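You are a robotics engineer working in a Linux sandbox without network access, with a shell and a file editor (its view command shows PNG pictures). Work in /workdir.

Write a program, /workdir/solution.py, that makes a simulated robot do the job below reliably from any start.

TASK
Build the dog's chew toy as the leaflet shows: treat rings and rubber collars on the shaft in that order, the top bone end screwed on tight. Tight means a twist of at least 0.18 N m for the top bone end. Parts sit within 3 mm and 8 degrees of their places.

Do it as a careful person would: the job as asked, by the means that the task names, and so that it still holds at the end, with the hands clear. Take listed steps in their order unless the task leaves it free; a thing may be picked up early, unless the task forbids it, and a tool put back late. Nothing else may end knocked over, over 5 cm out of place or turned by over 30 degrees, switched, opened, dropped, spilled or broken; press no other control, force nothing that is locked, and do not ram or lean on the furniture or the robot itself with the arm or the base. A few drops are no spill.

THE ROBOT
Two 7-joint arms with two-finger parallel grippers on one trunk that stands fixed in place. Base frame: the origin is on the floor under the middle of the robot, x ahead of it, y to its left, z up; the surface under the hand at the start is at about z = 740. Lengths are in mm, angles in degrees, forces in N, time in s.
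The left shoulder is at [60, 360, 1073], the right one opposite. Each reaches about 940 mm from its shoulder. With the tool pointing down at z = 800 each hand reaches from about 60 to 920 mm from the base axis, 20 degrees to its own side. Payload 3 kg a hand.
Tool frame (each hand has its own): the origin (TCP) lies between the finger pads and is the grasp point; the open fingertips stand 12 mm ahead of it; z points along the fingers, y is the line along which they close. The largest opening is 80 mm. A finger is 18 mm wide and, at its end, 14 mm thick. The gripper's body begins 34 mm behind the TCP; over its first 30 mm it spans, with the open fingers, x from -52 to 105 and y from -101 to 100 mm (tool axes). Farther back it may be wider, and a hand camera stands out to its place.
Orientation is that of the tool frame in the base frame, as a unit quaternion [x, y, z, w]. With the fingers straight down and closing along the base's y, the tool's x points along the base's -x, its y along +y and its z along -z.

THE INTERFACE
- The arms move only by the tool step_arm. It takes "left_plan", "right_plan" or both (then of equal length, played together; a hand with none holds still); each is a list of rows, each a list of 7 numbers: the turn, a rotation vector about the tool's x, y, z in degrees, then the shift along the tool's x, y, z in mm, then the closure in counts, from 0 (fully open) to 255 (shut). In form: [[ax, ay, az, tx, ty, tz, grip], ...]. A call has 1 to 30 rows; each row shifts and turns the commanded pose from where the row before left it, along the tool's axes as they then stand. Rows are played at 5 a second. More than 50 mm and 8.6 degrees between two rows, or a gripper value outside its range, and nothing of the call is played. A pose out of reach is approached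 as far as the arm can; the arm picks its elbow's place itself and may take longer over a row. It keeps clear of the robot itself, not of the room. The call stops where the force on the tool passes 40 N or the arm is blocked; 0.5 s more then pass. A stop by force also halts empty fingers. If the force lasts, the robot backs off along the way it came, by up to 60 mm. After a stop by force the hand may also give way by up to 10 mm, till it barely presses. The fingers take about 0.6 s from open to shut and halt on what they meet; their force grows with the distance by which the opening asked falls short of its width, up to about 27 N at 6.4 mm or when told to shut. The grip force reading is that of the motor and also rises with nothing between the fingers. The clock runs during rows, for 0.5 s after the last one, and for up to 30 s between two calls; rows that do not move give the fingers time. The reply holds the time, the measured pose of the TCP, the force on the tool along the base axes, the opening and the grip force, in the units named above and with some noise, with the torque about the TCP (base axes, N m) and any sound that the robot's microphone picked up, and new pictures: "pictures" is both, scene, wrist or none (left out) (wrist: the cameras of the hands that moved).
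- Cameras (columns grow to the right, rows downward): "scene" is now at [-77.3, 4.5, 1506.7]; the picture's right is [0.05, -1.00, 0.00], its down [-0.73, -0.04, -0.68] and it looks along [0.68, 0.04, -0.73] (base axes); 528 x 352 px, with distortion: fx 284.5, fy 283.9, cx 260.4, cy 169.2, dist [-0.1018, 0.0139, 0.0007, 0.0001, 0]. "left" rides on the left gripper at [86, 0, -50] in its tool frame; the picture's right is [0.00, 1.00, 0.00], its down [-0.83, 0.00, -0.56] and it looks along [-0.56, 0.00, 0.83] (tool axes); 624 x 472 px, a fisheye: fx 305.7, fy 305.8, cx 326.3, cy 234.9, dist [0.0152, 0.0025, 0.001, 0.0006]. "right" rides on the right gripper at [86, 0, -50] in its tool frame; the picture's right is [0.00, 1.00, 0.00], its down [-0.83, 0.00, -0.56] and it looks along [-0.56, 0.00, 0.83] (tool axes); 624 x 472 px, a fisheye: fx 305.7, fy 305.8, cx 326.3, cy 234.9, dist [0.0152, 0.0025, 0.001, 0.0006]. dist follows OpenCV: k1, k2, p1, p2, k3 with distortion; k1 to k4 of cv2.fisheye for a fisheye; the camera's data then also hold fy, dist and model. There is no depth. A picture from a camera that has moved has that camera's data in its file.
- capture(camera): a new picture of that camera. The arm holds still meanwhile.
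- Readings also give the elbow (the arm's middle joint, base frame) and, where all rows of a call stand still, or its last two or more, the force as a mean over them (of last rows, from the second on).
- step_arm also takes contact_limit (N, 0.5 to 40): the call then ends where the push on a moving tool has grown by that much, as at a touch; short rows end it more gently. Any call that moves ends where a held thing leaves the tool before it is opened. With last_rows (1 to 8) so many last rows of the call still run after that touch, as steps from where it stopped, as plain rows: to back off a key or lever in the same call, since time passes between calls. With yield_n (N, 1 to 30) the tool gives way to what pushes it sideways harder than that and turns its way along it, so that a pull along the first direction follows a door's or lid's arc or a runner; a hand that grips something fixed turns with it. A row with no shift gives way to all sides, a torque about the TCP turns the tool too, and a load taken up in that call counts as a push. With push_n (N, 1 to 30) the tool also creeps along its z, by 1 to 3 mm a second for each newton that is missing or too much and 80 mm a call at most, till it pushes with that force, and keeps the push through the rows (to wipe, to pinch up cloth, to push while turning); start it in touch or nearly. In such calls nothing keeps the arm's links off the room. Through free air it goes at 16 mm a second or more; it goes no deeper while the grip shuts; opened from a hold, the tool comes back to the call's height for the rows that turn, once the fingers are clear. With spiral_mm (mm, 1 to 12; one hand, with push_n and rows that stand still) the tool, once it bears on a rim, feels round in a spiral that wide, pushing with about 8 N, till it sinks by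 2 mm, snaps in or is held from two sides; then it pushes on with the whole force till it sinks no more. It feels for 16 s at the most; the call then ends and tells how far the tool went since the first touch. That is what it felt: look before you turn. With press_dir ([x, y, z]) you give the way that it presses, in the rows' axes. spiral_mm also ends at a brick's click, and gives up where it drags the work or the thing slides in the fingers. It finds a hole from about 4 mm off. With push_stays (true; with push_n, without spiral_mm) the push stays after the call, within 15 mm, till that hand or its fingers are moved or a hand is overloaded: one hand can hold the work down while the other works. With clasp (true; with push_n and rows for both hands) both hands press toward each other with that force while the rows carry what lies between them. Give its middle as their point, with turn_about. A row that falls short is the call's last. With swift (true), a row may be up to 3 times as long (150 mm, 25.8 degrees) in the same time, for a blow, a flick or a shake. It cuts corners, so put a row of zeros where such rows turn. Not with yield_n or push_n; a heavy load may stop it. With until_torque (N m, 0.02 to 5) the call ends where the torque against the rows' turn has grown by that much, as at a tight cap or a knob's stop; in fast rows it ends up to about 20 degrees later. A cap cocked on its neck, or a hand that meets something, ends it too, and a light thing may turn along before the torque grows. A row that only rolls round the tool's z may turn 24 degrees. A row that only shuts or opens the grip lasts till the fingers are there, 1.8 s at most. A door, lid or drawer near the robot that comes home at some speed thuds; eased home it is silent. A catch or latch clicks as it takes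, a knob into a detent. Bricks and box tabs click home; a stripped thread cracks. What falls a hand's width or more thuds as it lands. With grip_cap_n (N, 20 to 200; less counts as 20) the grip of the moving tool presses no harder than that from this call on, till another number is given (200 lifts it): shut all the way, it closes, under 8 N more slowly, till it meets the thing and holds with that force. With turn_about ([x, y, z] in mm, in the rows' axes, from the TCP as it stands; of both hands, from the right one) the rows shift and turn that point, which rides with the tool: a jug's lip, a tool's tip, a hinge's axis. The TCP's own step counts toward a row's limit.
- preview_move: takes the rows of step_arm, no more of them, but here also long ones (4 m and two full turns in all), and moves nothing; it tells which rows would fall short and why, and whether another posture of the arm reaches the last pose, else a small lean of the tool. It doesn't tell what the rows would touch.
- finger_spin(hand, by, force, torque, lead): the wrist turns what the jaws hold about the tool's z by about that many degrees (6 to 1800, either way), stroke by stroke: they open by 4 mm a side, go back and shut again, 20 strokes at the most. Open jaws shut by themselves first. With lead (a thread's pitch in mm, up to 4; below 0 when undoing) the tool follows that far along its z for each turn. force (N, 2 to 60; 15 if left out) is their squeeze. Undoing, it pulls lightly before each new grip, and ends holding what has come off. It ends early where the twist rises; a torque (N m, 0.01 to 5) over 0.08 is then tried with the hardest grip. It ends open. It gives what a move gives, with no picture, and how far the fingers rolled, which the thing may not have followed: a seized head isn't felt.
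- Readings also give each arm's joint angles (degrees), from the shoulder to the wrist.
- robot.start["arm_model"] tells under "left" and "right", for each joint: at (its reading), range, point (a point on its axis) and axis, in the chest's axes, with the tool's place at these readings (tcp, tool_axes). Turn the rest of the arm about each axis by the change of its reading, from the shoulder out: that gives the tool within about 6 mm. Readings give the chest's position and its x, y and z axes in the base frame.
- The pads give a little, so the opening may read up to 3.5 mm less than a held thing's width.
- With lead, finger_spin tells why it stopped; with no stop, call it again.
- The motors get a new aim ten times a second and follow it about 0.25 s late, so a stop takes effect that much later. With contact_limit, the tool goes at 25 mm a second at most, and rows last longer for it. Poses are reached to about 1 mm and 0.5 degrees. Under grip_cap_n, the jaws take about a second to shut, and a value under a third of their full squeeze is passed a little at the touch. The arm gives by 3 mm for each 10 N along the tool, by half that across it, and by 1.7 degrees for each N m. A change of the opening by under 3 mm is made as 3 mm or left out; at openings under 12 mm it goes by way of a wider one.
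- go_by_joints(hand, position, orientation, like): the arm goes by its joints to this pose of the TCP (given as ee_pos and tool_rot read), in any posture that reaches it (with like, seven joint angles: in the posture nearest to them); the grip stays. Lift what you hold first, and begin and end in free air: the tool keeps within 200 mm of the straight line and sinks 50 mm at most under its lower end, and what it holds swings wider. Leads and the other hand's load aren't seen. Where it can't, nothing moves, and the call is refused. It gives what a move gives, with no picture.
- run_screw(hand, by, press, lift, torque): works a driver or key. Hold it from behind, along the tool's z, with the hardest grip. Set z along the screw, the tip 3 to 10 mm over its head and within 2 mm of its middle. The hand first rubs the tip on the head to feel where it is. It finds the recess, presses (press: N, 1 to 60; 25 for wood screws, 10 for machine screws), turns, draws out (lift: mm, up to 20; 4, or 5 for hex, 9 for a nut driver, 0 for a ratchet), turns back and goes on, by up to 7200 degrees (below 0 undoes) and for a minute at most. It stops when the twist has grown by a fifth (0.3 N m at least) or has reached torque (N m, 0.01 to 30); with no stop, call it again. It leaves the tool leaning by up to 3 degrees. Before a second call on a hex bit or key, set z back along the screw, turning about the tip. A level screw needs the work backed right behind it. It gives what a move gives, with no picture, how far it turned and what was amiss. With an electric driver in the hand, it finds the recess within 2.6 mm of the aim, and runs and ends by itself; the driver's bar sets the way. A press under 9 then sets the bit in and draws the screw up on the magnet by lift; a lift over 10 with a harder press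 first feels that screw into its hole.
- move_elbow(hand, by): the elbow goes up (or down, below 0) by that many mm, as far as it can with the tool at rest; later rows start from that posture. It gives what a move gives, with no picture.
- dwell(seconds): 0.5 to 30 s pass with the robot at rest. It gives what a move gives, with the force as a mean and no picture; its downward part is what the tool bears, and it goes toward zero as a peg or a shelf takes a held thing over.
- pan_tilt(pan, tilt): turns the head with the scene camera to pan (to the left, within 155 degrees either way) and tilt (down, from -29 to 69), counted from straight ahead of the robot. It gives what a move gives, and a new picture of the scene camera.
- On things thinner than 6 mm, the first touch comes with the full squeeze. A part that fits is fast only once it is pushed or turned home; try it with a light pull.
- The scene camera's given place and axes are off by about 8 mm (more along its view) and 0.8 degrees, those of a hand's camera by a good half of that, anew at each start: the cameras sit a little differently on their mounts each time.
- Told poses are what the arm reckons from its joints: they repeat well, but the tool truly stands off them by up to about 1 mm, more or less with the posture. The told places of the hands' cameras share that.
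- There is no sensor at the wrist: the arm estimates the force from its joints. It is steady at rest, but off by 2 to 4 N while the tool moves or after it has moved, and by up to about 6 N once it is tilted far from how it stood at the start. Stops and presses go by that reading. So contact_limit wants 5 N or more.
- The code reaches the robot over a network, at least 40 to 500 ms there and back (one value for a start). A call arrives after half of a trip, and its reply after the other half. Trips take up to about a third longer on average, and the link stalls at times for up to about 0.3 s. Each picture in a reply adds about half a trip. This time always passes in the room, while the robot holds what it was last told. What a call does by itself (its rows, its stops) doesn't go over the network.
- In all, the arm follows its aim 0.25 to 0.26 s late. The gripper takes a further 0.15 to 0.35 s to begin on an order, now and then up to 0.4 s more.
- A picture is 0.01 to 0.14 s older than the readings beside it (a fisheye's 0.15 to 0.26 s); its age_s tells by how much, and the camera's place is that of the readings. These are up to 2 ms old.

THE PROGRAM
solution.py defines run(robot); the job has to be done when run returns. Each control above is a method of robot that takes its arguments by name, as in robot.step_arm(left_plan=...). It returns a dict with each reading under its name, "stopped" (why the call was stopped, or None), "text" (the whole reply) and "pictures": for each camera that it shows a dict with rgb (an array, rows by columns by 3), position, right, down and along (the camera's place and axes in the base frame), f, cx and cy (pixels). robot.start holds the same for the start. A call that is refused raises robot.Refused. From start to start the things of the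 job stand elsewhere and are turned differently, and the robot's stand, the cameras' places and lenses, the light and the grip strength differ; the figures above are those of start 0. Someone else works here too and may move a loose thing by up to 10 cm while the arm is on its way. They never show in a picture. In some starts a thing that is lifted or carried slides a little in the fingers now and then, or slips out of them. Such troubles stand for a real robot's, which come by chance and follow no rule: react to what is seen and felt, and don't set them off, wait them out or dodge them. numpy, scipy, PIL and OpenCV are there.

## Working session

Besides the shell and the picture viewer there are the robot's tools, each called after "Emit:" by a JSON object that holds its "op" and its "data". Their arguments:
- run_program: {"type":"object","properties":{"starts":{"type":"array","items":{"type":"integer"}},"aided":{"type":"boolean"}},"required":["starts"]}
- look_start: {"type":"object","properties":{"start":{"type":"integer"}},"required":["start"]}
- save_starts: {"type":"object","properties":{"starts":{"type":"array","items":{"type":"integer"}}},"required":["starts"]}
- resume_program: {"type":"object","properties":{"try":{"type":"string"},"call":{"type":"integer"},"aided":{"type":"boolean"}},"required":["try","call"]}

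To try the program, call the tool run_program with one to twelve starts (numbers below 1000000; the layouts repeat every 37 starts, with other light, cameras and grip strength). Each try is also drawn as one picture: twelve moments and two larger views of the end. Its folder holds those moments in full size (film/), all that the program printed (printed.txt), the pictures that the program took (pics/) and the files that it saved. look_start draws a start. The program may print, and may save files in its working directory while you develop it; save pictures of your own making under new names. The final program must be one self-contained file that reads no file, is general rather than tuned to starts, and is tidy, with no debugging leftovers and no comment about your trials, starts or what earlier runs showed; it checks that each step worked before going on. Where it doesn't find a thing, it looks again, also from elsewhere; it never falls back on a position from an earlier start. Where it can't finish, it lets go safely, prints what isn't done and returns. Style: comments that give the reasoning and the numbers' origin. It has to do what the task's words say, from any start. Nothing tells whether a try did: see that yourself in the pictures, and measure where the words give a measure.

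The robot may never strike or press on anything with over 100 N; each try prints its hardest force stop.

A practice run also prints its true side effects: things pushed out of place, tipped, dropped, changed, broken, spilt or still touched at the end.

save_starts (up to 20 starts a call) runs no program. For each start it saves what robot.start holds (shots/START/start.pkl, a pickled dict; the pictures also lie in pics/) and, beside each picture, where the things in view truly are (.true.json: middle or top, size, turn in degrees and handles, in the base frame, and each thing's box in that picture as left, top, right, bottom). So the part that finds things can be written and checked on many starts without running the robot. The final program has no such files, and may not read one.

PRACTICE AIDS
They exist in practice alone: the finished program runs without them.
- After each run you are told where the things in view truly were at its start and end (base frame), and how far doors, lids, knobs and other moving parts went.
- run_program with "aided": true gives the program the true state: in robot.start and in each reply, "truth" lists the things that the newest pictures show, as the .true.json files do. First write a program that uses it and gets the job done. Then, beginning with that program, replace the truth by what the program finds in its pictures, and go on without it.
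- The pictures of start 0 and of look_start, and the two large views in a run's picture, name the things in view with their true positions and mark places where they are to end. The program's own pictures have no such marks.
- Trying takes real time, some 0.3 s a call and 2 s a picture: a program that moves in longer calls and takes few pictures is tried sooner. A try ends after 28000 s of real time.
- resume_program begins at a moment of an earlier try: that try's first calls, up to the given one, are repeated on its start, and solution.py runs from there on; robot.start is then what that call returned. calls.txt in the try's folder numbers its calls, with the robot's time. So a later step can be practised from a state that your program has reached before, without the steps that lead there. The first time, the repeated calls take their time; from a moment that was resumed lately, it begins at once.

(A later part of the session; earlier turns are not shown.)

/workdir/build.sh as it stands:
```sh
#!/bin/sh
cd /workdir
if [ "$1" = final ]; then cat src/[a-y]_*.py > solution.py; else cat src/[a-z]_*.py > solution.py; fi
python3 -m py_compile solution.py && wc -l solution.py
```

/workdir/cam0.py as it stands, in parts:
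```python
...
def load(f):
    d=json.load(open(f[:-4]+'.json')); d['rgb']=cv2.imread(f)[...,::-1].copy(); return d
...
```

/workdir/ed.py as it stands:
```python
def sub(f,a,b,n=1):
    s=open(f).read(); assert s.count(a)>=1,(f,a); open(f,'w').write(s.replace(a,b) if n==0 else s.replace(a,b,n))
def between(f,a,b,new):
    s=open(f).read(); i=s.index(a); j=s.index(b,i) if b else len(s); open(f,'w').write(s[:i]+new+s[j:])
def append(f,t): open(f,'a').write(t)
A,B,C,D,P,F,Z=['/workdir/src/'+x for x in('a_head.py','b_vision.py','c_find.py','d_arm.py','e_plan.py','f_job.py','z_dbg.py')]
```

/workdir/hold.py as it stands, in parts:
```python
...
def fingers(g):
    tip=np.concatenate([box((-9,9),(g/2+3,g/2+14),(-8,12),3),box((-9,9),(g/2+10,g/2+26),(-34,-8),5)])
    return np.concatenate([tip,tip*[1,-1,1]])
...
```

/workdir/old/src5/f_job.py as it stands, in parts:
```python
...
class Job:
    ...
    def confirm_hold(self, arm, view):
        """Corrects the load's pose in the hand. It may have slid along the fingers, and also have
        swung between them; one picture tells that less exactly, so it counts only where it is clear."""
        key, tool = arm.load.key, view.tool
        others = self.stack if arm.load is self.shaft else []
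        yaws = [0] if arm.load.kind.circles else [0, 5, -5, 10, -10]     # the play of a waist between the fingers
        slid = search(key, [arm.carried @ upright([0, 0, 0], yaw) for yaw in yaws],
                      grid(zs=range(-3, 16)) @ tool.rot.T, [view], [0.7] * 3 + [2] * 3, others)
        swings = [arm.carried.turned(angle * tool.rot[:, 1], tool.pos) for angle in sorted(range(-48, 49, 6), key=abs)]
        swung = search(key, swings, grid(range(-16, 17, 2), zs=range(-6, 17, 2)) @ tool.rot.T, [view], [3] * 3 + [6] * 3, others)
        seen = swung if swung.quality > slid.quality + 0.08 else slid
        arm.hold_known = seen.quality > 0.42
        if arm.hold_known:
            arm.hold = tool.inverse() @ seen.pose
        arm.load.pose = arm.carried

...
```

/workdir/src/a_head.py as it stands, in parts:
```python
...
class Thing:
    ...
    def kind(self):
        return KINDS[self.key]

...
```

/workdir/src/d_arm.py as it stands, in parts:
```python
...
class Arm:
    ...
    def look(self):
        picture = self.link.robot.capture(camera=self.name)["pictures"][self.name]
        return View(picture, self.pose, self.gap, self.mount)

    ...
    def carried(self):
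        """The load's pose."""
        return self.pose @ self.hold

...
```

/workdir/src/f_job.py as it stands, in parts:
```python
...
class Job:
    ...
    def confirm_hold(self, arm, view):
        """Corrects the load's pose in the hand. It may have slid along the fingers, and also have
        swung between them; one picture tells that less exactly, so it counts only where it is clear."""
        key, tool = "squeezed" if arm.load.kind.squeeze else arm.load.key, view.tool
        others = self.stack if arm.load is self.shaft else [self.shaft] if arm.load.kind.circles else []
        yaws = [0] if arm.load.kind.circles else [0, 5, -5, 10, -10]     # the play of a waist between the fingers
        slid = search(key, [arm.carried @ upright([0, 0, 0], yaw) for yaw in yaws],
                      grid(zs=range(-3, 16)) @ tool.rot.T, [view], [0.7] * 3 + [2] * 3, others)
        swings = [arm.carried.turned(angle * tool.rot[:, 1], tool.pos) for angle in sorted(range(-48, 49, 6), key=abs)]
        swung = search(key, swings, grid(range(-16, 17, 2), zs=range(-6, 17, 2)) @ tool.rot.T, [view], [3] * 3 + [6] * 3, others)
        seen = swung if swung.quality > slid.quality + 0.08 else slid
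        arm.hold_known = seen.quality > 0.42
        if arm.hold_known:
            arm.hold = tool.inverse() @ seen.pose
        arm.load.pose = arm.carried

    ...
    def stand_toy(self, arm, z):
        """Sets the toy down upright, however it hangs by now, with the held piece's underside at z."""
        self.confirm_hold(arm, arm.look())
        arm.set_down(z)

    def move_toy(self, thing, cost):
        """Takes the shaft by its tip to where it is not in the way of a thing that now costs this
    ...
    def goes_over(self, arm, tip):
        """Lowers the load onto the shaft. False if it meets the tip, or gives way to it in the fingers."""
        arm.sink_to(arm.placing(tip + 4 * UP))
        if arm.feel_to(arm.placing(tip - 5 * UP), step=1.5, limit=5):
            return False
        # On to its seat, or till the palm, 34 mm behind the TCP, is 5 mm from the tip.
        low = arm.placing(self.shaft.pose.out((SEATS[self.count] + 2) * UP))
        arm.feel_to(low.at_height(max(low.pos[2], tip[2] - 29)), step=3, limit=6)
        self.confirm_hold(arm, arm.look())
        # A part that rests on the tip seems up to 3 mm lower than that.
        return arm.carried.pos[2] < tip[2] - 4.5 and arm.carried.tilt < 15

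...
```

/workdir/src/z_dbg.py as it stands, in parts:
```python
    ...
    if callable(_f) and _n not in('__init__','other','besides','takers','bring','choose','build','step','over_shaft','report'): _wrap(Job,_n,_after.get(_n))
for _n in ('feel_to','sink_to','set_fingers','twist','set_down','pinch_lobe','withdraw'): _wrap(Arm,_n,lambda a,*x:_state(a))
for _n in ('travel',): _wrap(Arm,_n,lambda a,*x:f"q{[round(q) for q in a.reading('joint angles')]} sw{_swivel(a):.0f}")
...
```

```bash
cd /workdir; ls runs | tail -3; sed -n 1,110p runs/031_start14/log.txt | cut -c1-190
```

```text
030_start35
030_start36
031_start14
 335.4 c0    stand_back
 335.4 c0    look_around 0
 335.4 c0      survey 0
 335.4 c0        right.travel [ 690. -110. 1005.] y-60.0 t0.0
 338.6 c1          ->  q[4, 28, 22, 92, -11, 63, 88] sw-11 
 338.6 c2        right.travel [ 680. -270. 1005.] y90.0 t0.0
 343.8 c3          ->  q[-31, 22, 44, 106, -18, 59, -70] sw-17 
 343.8 c4        right.travel [ 600. -200. 1005.] y-0.0 t8.0
 347.7 c5          ->  q[-20, 5, 38, 126, -7, 43, 22] sw-3 
 347.7 c6        right.travel [ 420. -500. 1030.] y-0.0 t0.0
 350.9 c7          ->  q[-34, -26, 13, 151, 7, 55, -26] sw6 
 350.9 c7        left.travel [ 690.  110. 1005.] y60.0 t0.0
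 354.3 c8          ->  q[-6, 30, 33, 92, -18, 64, 92] sw-18 
 354.3 c9        left.travel [ 680.  270. 1005.] y-90.0 t0.0
 359.5 c10         ->  q[-43, 30, 60, 104, -29, 62, -64] sw-29 
 359.5 c11       left.travel [ 600.  200. 1005.] y-0.0 t8.0
 363.5 c12         ->  q[-37, 6, 54, 126, -11, 43, 24] sw-6 
 363.5 c13       -> [6]  
 363.5 c13     calibrate [6]
 363.5 c13       locate [6]
 363.5 c13         -> True count 3 
                    shaft@[637.6 -58.6 752. ] y87.7 t0.0 q0.63 err[-0.3  0.4 -0. ] yaw-1.3
                    green@[640.2 -58.7 881.1] y11.9 t44.7 q0.60 err[2.1 0.8 0.5] truetilt45
                    potato@[663.3 144.3 752. ] y0.0 t0.0 q0.56 err[-1.7  1.3  0.5]
                    purple@[ 572.3 -143.9  752. ] y-0.0 t0.0 q0.76 err[0.3 0.1 0.5]
                    rawhide@[798.7  89.  752. ] y0.0 t0.0 q0.62 err[-1.3  1.   0.5]
                    red@[ 782.9 -228.5  752. ] y-0.0 t0.0 q0.76 err[-0.1  1.5  0.5]
                    top@[713.5   3.8 752. ] y113.9 t0.0 q0.66 err[-0.5 -0.2 -0. ] yaw-0.1 cpu34
 363.5 c13       ->  [686.1 -59.  752. ] y-1.1 t0.0 right [ 2.2 -2.2 -0. ] [-0.6, 0.13, -0.12] [-0.019999999552965164, 0.03999999910593033, 4.369999885559082] left [-5.8  2.5  5.7] [-0.45, -
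 363.5 c13     locate [6]
 363.5 c13       -> True count 3 
                    shaft@[637.3 -58.8 752. ] y88.9 t0.0 q0.72 err[-0.6  0.2 -0. ] yaw-0.1
                    green@[638.4 -59.2 880.7] y0.4 t44.6 q0.77 err[0.4 0.3 0.1] truetilt45
                    potato@[664.  142.4 752. ] y0.0 t0.0 q0.89 err[-1.  -0.6  0.5]
                    purple@[ 571.9 -144.1  752. ] y0.0 t0.0 q0.78 err[-0.1 -0.1  0.5]
                    rawhide@[798.7  87.9 752. ] y0.0 t0.0 q0.86 err[-1.3 -0.1  0.5]
                    red@[ 782.4 -229.1  752. ] y0.0 t0.0 q0.80 err[-0.6  0.9  0.5]
                    top@[713.1   3.5 752. ] y113.9 t0.0 q0.91 err[-0.9 -0.5 -0. ] yaw-0.1 cpu9
 363.5 c13   fetch green
 363.5 c13     approach left green@[638.4 -59.2 880.7] y0.4 t44.6 grip(c40 gap56.0 [ 0.   0.  14.9] y-160.0 t10.0)
 363.5 c13       left.travel [ 420.  500. 1030.] y-0.0 t0.0
 396.6 c14         ->  q[-46, -28, 24, 151, 14, 56, -32] sw12 
 396.6 c15       left.travel [628.5 -62.3 961.3] y-165.0 t34.6
 404.0 c17         ->  q[2, 39, 48, 98, -74, 59, -81] sw-30 
 404.0 c18       confirm green@[638.4 -59.2 880.7] y0.4 t44.6 v7 [12]
 404.0 c18         search green@[637.3 -59.8 880.7] y0.3 t44.6 [v7] 0.66
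 404.0 c18         -> 1.29 green@[637.3 -59.8 880.7] y0.3 t44.6 err[-0.7 -0.3  0.1] truetilt45 
 405.6 c20       confirm green@[637.3 -59.8 880.7] y0.3 t44.6 v8 [12]
 405.6 c20         search green@[637.6 -59.3 880.6] y1.1 t45.3 [v8] 0.63
 405.6 c20         -> 0.86 green@[637.6 -59.3 880.6] y1.1 t45.3 err[-0.4  0.1 -0.1] truetilt45 
 405.6 c20       -> True  
 405.6 c20     take left green@[637.6 -59.3 880.6] y1.1 t45.3 grip(c40 gap56.0 [ 0.   0.  14.9] y-160.0 t10.0)
 405.6 c20       left.feel_to [627.6 -62.5 901.1] y-164.4 t35.3 limit=7
 408.2 c21         -> False [627.7 -62.9 900.8] y-164.8 t35.2 F[0.3, -0.6, -0.1] M[0.09, 0.15, 0.25] gap55.8 gf0.0 q[6, 43, 44, 98, -79, 57, -76] sw-30 w-83 
 408.2 c21       left.sink_to [627.6 -62.5 891.1] y-164.4 t35.3
 412.9 c25         ->  [627.8 -61.9 890.6] y-164.7 t35.1 F[-1.5, -0.7, -1.2] M[0.3, 0.01, 0.28] gap55.8 gf0.1 q[6, 44, 43, 98, -80, 56, -75] sw-31 w-83 
 412.9 c25       left.set_fingers 45.00
 415.1 c26         ->  [627.8 -62.  890.7] y-164.7 t35.1 F[-1.6, -0.7, -1.3] M[0.29, 0.01, 0.28] gap44.8 gf0.1 q[6, 44, 43, 98, -80, 56, -75] sw-31 w-83 
 415.1 c26       left.set_fingers 39.00
 417.3 c27         ->  [627.8 -62.  890.6] y-164.7 t35.1 F[-1.6, -0.7, -1.2] M[0.28, 0.03, 0.27] gap40.0 gf4.3 q[6, 44, 43, 98, -80, 56, -75] sw-31 w-83 
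 417.3 c27       ->  [627.8 -62.  890.6] y-164.7 t35.1 F[-1.6, -0.7, -1.2] M[0.28, 0.03, 0.27] gap40.0 gf4.3 q[6, 44, 43, 98, -80, 56, -75] sw-31 w-83 
 417.3 c27     set_aside left
 417.3 c28       left.travel [574.   93.1 801.3] y-27.4 t10.2
 430.4 c32         ->  q[-4, 34, 28, 124, -44, 20, 32] sw-20 
 430.4 c32       left.set_down 752.00
 430.4 c32         left.feel_to [573.8  93.3 770.3] y-27.1 t10.3
 433.0 c33           -> False [574.1  93.3 770.6] y-27.1 t10.3 F[-2.3, 1.4, 0.6] M[-0.1, -0.16, 0.0] gap40.0 gf3.9 q[-1, 38, 24, 122, -47, 17, 34] sw-20 w45 
 433.0 c33         left.feel_to [573.8  93.3 764.8] y-27.1 t10.3 step=1.20 limit=5
 435.0 c34           -> False [574.1  93.7 767.2] y-27.1 t10.4 F[-0.6, 1.8, 4.0] M[-0.07, 0.04, 0.05] gap40.0 gf3.9 q[-1, 38, 23, 122, -47, 16, 34] sw-20 w45 
 435.0 c34         left.set_fingers 58.00
 437.6 c35           ->  [573.9  93.7 767.2] y-27.1 t10.3 F[-2.2, 0.9, -0.2] M[0.03, 0.02, 0.05] gap57.9 gf0.0 q[-1, 38, 23, 122, -47, 17, 34] sw-20 w45 
 439.1 c36         ->  [573.7  93.5 810.4] y-27.1 t10.3 F[-0.7, 2.1, 0.1] M[-0.03, 0.15, 0.08] gap57.9 gf0.0 q[-5, 33, 29, 125, -42, 20, 30] sw-19 w45 
 439.1 c36     approach left green@[574.   93.7 752. ] y133.3 t0.0 grip(c0 gap56.0 [ 0.   0.  13.5] y-160.0 t0.0)
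 439.1 c37       left.travel [574.   93.7 835.5] y-26.7 t0.0
 444.2 c40         ->  q[-9, 33, 36, 119, -32, 38, 22] sw-22 
 444.2 c41       confirm green@[574.   93.7 752. ] y133.3 t0.0 v9 [12]
 444.2 c41         search green@[574.3  93.6 752. ] y133.3 t0.0 [v9] 0.77
 444.2 c41         -> 0.33 green@[574.3  93.6 752. ] y133.3 t0.0 err[ 0.3 -0.4  0.5] 
 445.8 c43       confirm green@[574.3  93.6 752. ] y133.3 t0.0 v10 [12]
 445.8 c43         search green@[575.   93.2 752. ] y133.3 t0.0 [v10] 0.67
 445.8 c43         -> 0.80 green@[575.   93.2 752. ] y133.3 t0.0 err[ 1.  -0.8  0.5] 
 445.8 c43       -> True  
 445.8 c43     take left green@[575.   93.2 752. ] y133.3 t0.0 grip(c0 gap56.0 [ 0.   0.  13.5] y-160.0 t0.0)
 445.8 c43       left.feel_to [575.   93.2 775.5] y-26.7 t0.0 limit=7
 448.5 c44         -> False [575.2  92.9 775.2] y-26.9 t0.4 F[0.1, 0.8, 1.8] M[-0.01, 0.18, 0.06] gap54.9 gf0.1 q[-5, 40, 31, 117, -37, 32, 25] sw-23 w45 
 448.5 c44       left.sink_to [575.   93.2 765.5] y-26.7 t0.0
 453.2 c48         ->  [575.3  93.  766.4] y-26.7 t0.2 F[-1.1, -0.2, 0.0] M[-0.06, -0.06, 0.13] gap54.9 gf0.0 q[-4, 41, 30, 116, -38, 32, 26] sw-23 w46 
 453.2 c48       left.set_fingers 45.00
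 455.3 c49         ->  [575.2  93.1 766.5] y-26.7 t0.2 F[-1.2, -0.3, 0.1] M[-0.05, -0.06, 0.14] gap44.9 gf0.1 q[-4, 41, 30, 116, -38, 32, 26] sw-23 w46 
 455.3 c49       left.set_fingers 39.00
 457.5 c50         ->  [575.2  93.1 766.5] y-26.7 t0.2 F[-1.2, -0.2, 0.1] M[-0.04, -0.08, 0.15] gap39.9 gf3.5 q[-4, 41, 30, 116, -38, 32, 26] sw-23 w46 
 457.5 c50       ->  [575.2  93.1 766.5] y-26.7 t0.2 F[-1.2, -0.2, 0.1] M[-0.04, -0.08, 0.15] gap39.9 gf3.5 q[-4, 41, 30, 116, -38, 32, 26] sw-23 w46 
 457.5 c50     -> left  
 457.5 c50   thread left
 457.5 c50     aim left [637.4 -58.8 946. ] y-16.0 t0.0 0
 457.5 c50       left.travel [637.4 -58.8 946. ] y-16.0 t0.0
 463.8 c53         ->  q[8, 43, 37, 84, -28, 63, 35] sw-27 
 463.8 c54       check_hold left v11
 463.8 c54         confirm_hold left v11
 463.8 c54           search squeezed@[637.5 -59.2 932.5] y144.2 t1.0 [v11] 0.86
 463.8 c54           search squeezed@[636.6 -58.8 933. ] y144.2 t0.5 [v11] 0.85
 463.8 c54           ->  [ 0.7  0.  13.8] y-160.0 t0.6 err[ 0.4 -1.2  1. ] truetilt1 
 463.8 c54       confirm shaft@[637.3 -58.8 752. ] y88.9 t0.0 v11 [4]
 463.8 c54         search shaft@[637.6 -58.2 752. ] y88.1 t0.0 [v11] 0.94
 463.8 c54         -> 1.05 shaft@[637.6 -58.2 752. ] y88.1 t0.0 err[-0.4 -0.2 -0. ] yaw0.1 
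 463.8 c54       -> [637.6 -58.2 886. ]  
 463.8 c54     goes_over left [637.6 -58.2 886. ]
 463.8 c54       left.sink_to [638.4 -58.5 903.8] y-15.9 t0.6
 469.7 c58         ->  [639.1 -57.3 904. ] y-16.0 t0.3 F[-2.1, 0.0, 0.2] M[-0.18, -0.01, 0.06] gap39.9 gf4.1 q[9, 46, 36, 84, -29, 60, 35] sw-28 w65 
 469.7 c58       left.feel_to [638.4 -58.5 894.8] y-16.0 t0.6 step=1.50 limit=5
```

```bash
cd /workdir; grep -A9 -E "goes_over" runs/031_start14/log.txt | grep -v -E "sink_to" | cut -c1-170 | head -20; grep -n -A4 "confirm_hold" runs/031_start14/log.txt | cut -c1-170 | head -80
```

```text
 463.8 c54     goes_over left [637.6 -58.2 886. ]
 469.7 c58         ->  [639.1 -57.3 904. ] y-16.0 t0.3 F[-2.1, 0.0, 0.2] M[-0.18, -0.01, 0.06] gap39.9 gf4.1 q[9, 46, 36, 84, -29, 60, 35] sw-28 w65 
 469.7 c58       left.feel_to [638.4 -58.5 894.8] y-16.0 t0.6 step=1.50 limit=5
 472.1 c59         -> False [638.7 -58.7 894.6] y-16.0 t0.8 F[-1.6, -1.4, 1.6] M[0.24, 0.06, 0.08] gap39.9 gf4.5 q[9, 47, 35, 84, -29, 59, 35] sw-28 w65 
 472.1 c59       left.feel_to [638.4 -58.5 857. ] y-16.0 t0.6 step=3 limit=6
 475.6 c60         -> False [638.  -58.8 857. ] y-16.0 t0.8 F[-1.7, 1.1, 0.7] M[-0.13, 0.03, -0.08] gap40.5 gf5.6 q[9, 50, 35, 84, -31, 56, 36] sw-29 w65 
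 475.6 c61       confirm_hold left v12
 475.6 c61         search squeezed@[636.8 -58.4 843.5] y144.1 t0.6 [v12] 0.59
 475.6 c61         search squeezed@[641.7 -59.1 850.1] y146.2 t23.9 [v12] 0.76
--
 480.2 c65     goes_over left [637.9 -58.3 886. ]
 486.1 c69         ->  [641.2 -59.4 903.3] y-15.9 t0.5 F[-0.9, -1.1, 0.3] M[0.21, 0.08, 0.02] gap40.5 gf5.6 q[8, 46, 36, 84, -30, 60, 36] sw-29 w65 
 486.1 c69       left.feel_to [640.7 -59.3 893.4] y-15.9 t0.3 step=1.50 limit=5
 488.5 c70         -> False [640.5 -59.2 893.1] y-15.9 t0.3 F[-0.8, 0.7, 0.1] M[-0.1, 0.11, -0.06] gap40.5 gf6.1 q[9, 47, 36, 84, -30, 59, 36] sw-29 w65 
 488.5 c70       left.feel_to [640.7 -59.3 857. ] y-15.9 t0.3 step=3 limit=6
 492.1 c71         -> False [640.8 -59.2 856.9] y-15.9 t0.4 F[-1.3, 1.9, -0.3] M[-0.12, 0.07, 0.15] gap40.5 gf5.7 q[10, 50, 34, 84, -32, 56, 37] sw-29 w65 
 492.1 c72       confirm_hold left v14
 492.1 c72         search squeezed@[638.3 -58.2 844.3] y144.1 t0.5 [v14] 0.61
 492.1 c72         search squeezed@[638.7 -58.3 844.1] y144.1 t0.6 [v14] 0.66
--
99: 463.8 c54         confirm_hold left v11
100- 463.8 c54           search squeezed@[637.5 -59.2 932.5] y144.2 t1.0 [v11] 0.86
101- 463.8 c54           search squeezed@[636.6 -58.8 933. ] y144.2 t0.5 [v11] 0.85
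102- 463.8 c54           ->  [ 0.7  0.  13.8] y-160.0 t0.6 err[ 0.4 -1.2  1. ] truetilt1 
103- 463.8 c54       confirm shaft@[637.3 -58.8 752. ] y88.9 t0.0 v11 [4]
--
114: 475.6 c61       confirm_hold left v12
115- 475.6 c61         search squeezed@[636.8 -58.4 843.5] y144.1 t0.6 [v12] 0.59
116- 475.6 c61         search squeezed@[641.7 -59.1 850.1] y146.2 t23.9 [v12] 0.76
117- 475.6 c61         ->  [-3.7  0.8  6.8] y-162.0 t23.1 err[ 7.6 -1.7  7. ] truetilt1 
118- 475.6 c61       -> False  
--
123: 480.2 c65         confirm_hold left v13
124- 480.2 c65           search squeezed@[641.2 -59.  939.5] y147.3 t23.4 [v13] 0.7
125- 480.2 c65           search squeezed@[634.8 -57.6 933. ] y144.1 t0.2 [v13] 0.85
126- 480.2 c65           ->  [ 2.9  0.1 12.4] y-160.0 t0.3 err[-1.2  0.4  1.5] 
127- 480.2 c65       confirm shaft@[637.6 -58.2 752. ] y88.1 t0.0 v13 [4]
--
138: 492.1 c72       confirm_hold left v14
139- 492.1 c72         search squeezed@[638.3 -58.2 844.3] y144.1 t0.5 [v14] 0.61
140- 492.1 c72         search squeezed@[638.7 -58.3 844.1] y144.1 t0.6 [v14] 0.66
141- 492.1 c72         ->  [ 2.8  0.2 12.6] y-160.0 t0.3 err[-1.8  0.7  1.8] 
142- 492.1 c72       -> True  
--
174: 519.2 c91         confirm_hold left v18
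175- 519.2 c91           search potato@[638.6 -58.3 933.8] y4.6 t0.6 [v18] 0.81
176- 519.2 c91           search potato@[638.4 -58.2 934. ] y4.6 t0.6 [v18] 0.86
177- 519.2 c91           ->  [ 0.1  0.  12.5] y-20.1 t0.4 err[-0.4 -0.3  0.3] truetilt1 
178- 519.2 c91       confirm shaft@[638.1 -58.4 752. ] y88.4 t0.0 v18 [5]
--
189: 530.9 c98       confirm_hold left v19
190- 530.9 c98         search potato@[638.  -57.9 844.3] y4.6 t0.4 [v19] 0.73
191- 530.9 c98         search potato@[638.2 -57.9 844.2] y4.6 t0.5 [v19] 0.74
192- 530.9 c98         ->  [-0.2  0.  12.7] y-20.1 t0.6 err[-0.1  0.1  0.8] truetilt1 
193- 530.9 c98       -> True  
--
234: 569.6 c122        confirm_hold right v23
235- 569.6 c122          search squeezed@[638.5 -58.7 933.1] y-2.2 t1.1 [v23] 0.89
236- 569.6 c122          search squeezed@[638.7 -58.6 933. ] y-2.2 t1.2 [v23] 0.88
237- 569.6 c122          ->  [-0.2  0.1 13.3] y19.9 t1.0 err[-0.6  0.2 -0.4] 
238- 569.6 c122      confirm shaft@[637.8 -58.4 752. ] y88.4 t0.0 v23 [6]
--
249: 581.4 c129      confirm_hold right v24
250- 581.4 c129        search squeezed@[637.7 -58.7 843.2] y-2.1 t0.1 [v24] 0.68
251- 581.4 c129        search squeezed@[636.5 -59.1 843.8] y-2.1 t0.8 [v24] 0.72
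252- 581.4 c129        ->  [ 0.2 -0.1 12.9] y19.9 t1.0 err[-0.3  0.3 -0.3] truetilt1 
253- 581.4 c129      -> True  
--
287: 614.2 c149        confirm_hold left v28
288- 614.2 c149          search rawhide@[636.9 -57.7 934.1] y4.1 t0.4 [v28] 0.82
289- 614.2 c149          search rawhide@[636.7 -57.6 934.3] y4.1 t0.2 [v28] 0.83
290- 614.2 c149          ->  [ 0.3  0.  12. ] y-20.2 t0.5 err[-0.1  0.3  0.6] 
291- 614.2 c149      confirm shaft@[637.5 -58.2 752. ] y88.4 t0.0 v28 [7]
--
302: 625.5 c156      confirm_hold left v29
303- 625.5 c156        search rawhide@[637.9 -58.8 851.9] y4.1 t0.4 [v29] 0.87
304- 625.5 c156        search rawhide@[638.  -58.8 851.9] y4.1 t0.4 [v29] 0.87
305- 625.5 c156        ->  [ 0.2 -0.2 12.2] y-20.2 t0.7 err[-0.1  0.2  0.4] 
306- 625.5 c156      -> True  
--
342: 661.9 c178        confirm_hold right v33
343- 661.9 c178          search squeezed@[636.8 -59.3 933. ] y7.7 t1.1 [v33] 0.89
344- 661.9 c178          search squeezed@[636.6 -59.4 933.1] y7.7 t0.9 [v33] 0.91
345- 661.9 c178          ->  [ 0.8 -0.1 13.2] y9.9 t0.6 err[-0.3  0.6  0.5] truetilt1 
346- 661.9 c178      confirm shaft@[637.5 -58.5 752. ] y88.4 t0.0 v33 [8]
--
357: 672.4 c185      confirm_hold right v34
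358- 672.4 c185        search squeezed@[637.2 -59.  861.2] y7.6 t0.6 [v34] 0.75
359- 672.4 c185        search squeezed@[636.3 -59.2 861.6] y7.6 t1.0 [v34] 0.74
360- 672.4 c185        ->  [ 1.4 -0.2 13.1] y9.9 t0.2 err[-0.8  0.1  0.7] truetilt1 
361- 672.4 c185      -> True  
--
455: 769.1 c248          confirm_hold left v45
456- 769.1 c248            search top@[637.9 -59.1 992.1] y115.8 t0.2 [v45] 0.92
457- 769.1 c248            search top@[637.9 -59.1 992.1] y115.9 t0.2 [v45] 0.92
458- 769.1 c248            ->  [-0.8  0.  18.6] y179.7 t0.1 err[-0.  -0.1  0.1] yaw-0.2 truetilt1 
459- 769.1 c248        confirm shaft@[637.4 -58.  752. ] y88.3 t0.0 v45 [9]
--
470: 787.5 c258      confirm_hold left v46
471- 787.5 c258        search top@[637.9 -57.4 898.1] y-40.5 t0.7 [v46] 0.86
```

```bash
cd /workdir; python3 - <<'E'
from ed import *
sub(F,'''        self.confirm_hold(arm, arm.look())
        # A part that rests on the tip seems up to 3 mm lower than that.
        return arm.carried.pos[2] < tip[2] - 4.5 and arm.carried.tilt < 15
''','''        # A collar that swings in the fingers lets the hand sink by 10 mm, so the tip has to be right through.
        return arm.carried.pos[2] < tip[2] - 16
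''')
sub(F,"        others = self.stack if arm.load is self.shaft else [self.shaft] if arm.load.kind.circles else []\n","        others = self.stack if arm.load is self.shaft else []\n")
sub(F,"False if it meets the tip, or gives way to it in the fingers.","False if the tip is in the way.")
E
grep HELPER runs/031_start14/log.txt | awk '{printf "%s/%s ", $5, $7} END {print ""}'; grep -n -E "tighten|close_in|pinch_lobe|put_back|inspect|END" runs/031_start14/log.txt | cut -c1-120; sed -i "s/'set_down','pinch_lobe'/'set_down','close_in','pinch_lobe'/" src/z_dbg.py; ./build.sh
```

```text
0.17/0.01 -0.03/0.21 -0.10/0.53 -0.01/0.28 -0.02/0.13 0.13/0.15 0.11/0.27 0.11/0.30 -0.26/0.61 -0.48/0.75 
725:1054.8 c387  tighten
737:1075.8 c396    right.pinch_lobe
775:1093.7 c409    put_back left
800:1114.2 c420  inspect
806:1121.9 c423  END
1794 solution.py
```

View /workdir/runs/031_start14/film.png

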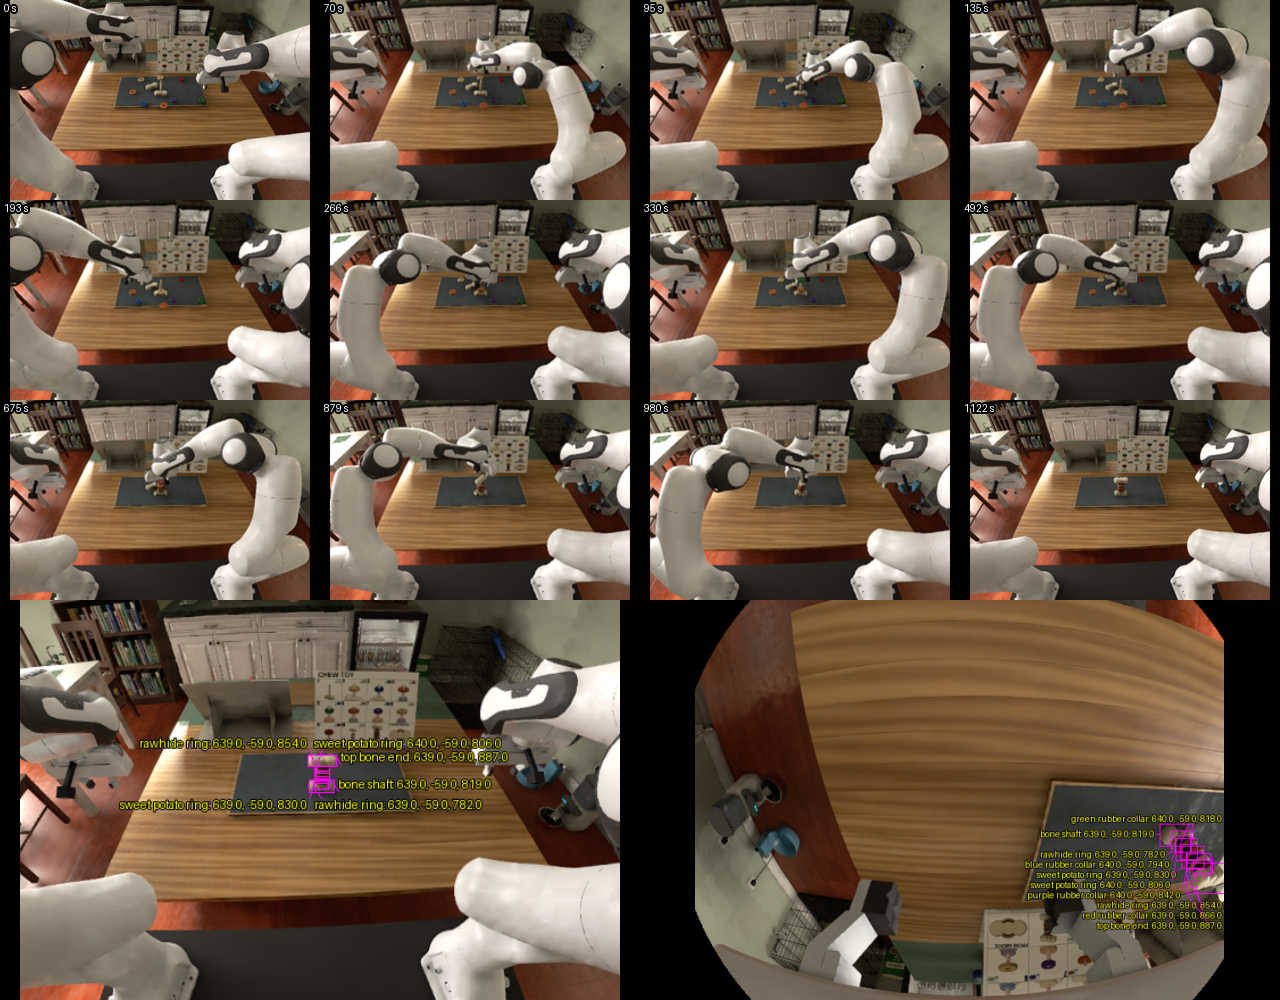

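```bash
cd /workdir; cat src/[a-y]_*.py > /tmp/clean.py; awk 'length>110 {print NR": "length}' /tmp/clean.py | wc -l; awk 'length>120 {print NR": "length}' /tmp/clean.py | wc -l; python3 -m pyflakes /tmp/clean.py 2>&1 | head; python3 - <<'E'
import ast,re,collections
s=open('/tmp/clean.py').read(); t=ast.parse(s)
names=[n.name for n in ast.walk(t) if isinstance(n,(ast.FunctionDef,ast.ClassDef))]+[x.id for n in t.body if isinstance(n,ast.Assign) for y in n.targets for x in ast.walk(y) if isinstance(x,ast.Name)]
for n in names:
    c=len(re.findall(r'\b'+n+r'\b',s))
    if c<2: print('unused',n)
print([n.name for n in ast.walk(t) if isinstance(n,ast.FunctionDef) and not ast.get_docstring(n)])
E
awk 'length>115 {print NR": "$0}' /tmp/clean.py
```

```text
35
5
python3.13: No module named pyflakes
unused __matmul__
['ring', 'collar', 'turn_of', 'wrap', 'unit', 'circle', 'grid', 'upright', 'run', '__matmul__', 'inverse', 'into', 'shifted', 'at_height', 'tilt', 'kind', 'height', '__init__', '__init__', 'eye', 'pixels', 'colours', 'add_rim', '__init__', 'misfit', '__init__', 'step', '__init__', 'reading', 'pose', 'gap', 'look', 'wrist', 'stretch', 'reaches', 'bearing', 'rows', 'travel', 'can_travel', 'release', 'pinch_lobe', 'cost', '__init__', 'stack', 'other', 'bring', 'look_around', 'check_hold', 'take', 'over_shaft', 'top_height', 'top_angle', 'step', 'report']
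395:         fit([thing], views, slack, others, (8, 6, 4, 3, 2.5, 2.5) if thing is not things[0] else (6, 4, 3, 2.5, 2.5))
420:     return [((tones(view.colours(points)) - view.mount.white).astype(np.float32), view.shows(points)) for view in views]
569:     return thing.quality > least and colour_match(thing, views, others) > (0.02 if thing.kind.solids is COLLAR else 0.1)
577:         if sum(t.quality > 0.6 for t in found) < count and all(np.hypot(*(t.pose.pos[:2] - (x, y))) > 28 for t in others):
840:                 hand=self.name, position=self.reading("ee_pos"), orientation=self.reading("tool_rot"), like=POSTURE)
911:         stopped = self.play([start.turned(-degrees * k / count * UP, axis) for k in range(1, count + 1)], **options)
1010:                 options.append((grip.cost + 3 * slope + 0.03 * abs(wrap(tool.yaw - arm.bearing(tool.pos))), grip, tool))
1024:     return any(best_grip(arm, Thing(thing.key, thing.pose.shifted(12 * unit(thing.pose.pos - arm.shoulder) * [1, 1, 0])),
1033:         crowding = sum(max(0, (150 if t.key == "shaft" else 90) - np.hypot(*(t.pose.pos - spot)[:2])) for t in others)
1038:         if any(distance_to(t.kind.solids, t.pose.into(spot + 8 * UP)) < (60 if thing.key == "top" else 40) for t in others):
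1041:             placed = Thing(thing.key, upright(spot, arm.bearing(spot) + aside + 180 * leaning_back - grip.pose.yaw))
1043:             if arm.reaches(tool.shifted(10 * unit(spot - arm.shoulder))) and clearance(arm, tool, grip.gap, others, board) > 10:
1060:                     and all(distance_to(t.kind.solids, t.pose.into(rim + distance * way)).min() > 6 for t in others)
1216:         if not is_there(seen, [view], others, 0.42 if thing.pose.tilt < 50 else 0.33):     # on edge, little of it shows
1230:         swings = [arm.carried.turned(angle * tool.rot[:, 1], tool.pos) for angle in sorted(range(-48, 49, 6), key=abs)]
1231:         swung = search(key, swings, grid(range(-16, 17, 2), zs=range(-6, 17, 2)) @ tool.rot.T, [view], [3] * 3 + [6] * 3, others)
1253:                 options.append((cost + 30 * handover + 0.002 * abs(thing.pose.pos[1] - arm.shoulder[1]), arm, grip))
1333:             if all(arm.reaches(p) and clearance(arm, p, 0, self.besides(thing), self.board) > 3 for p in (start, end)):
1611:             giver.travel(tool_pose([self.board.pos[0] - 60, 0, BOARD + 70 + grip.pose.pos[2]], -90 * giver.side, 90))
1630:         self.done = self.twist > TWIST_LEAST and turned > TURN_LEAST and is_seated(self.top, self.shaft, self.count)
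```

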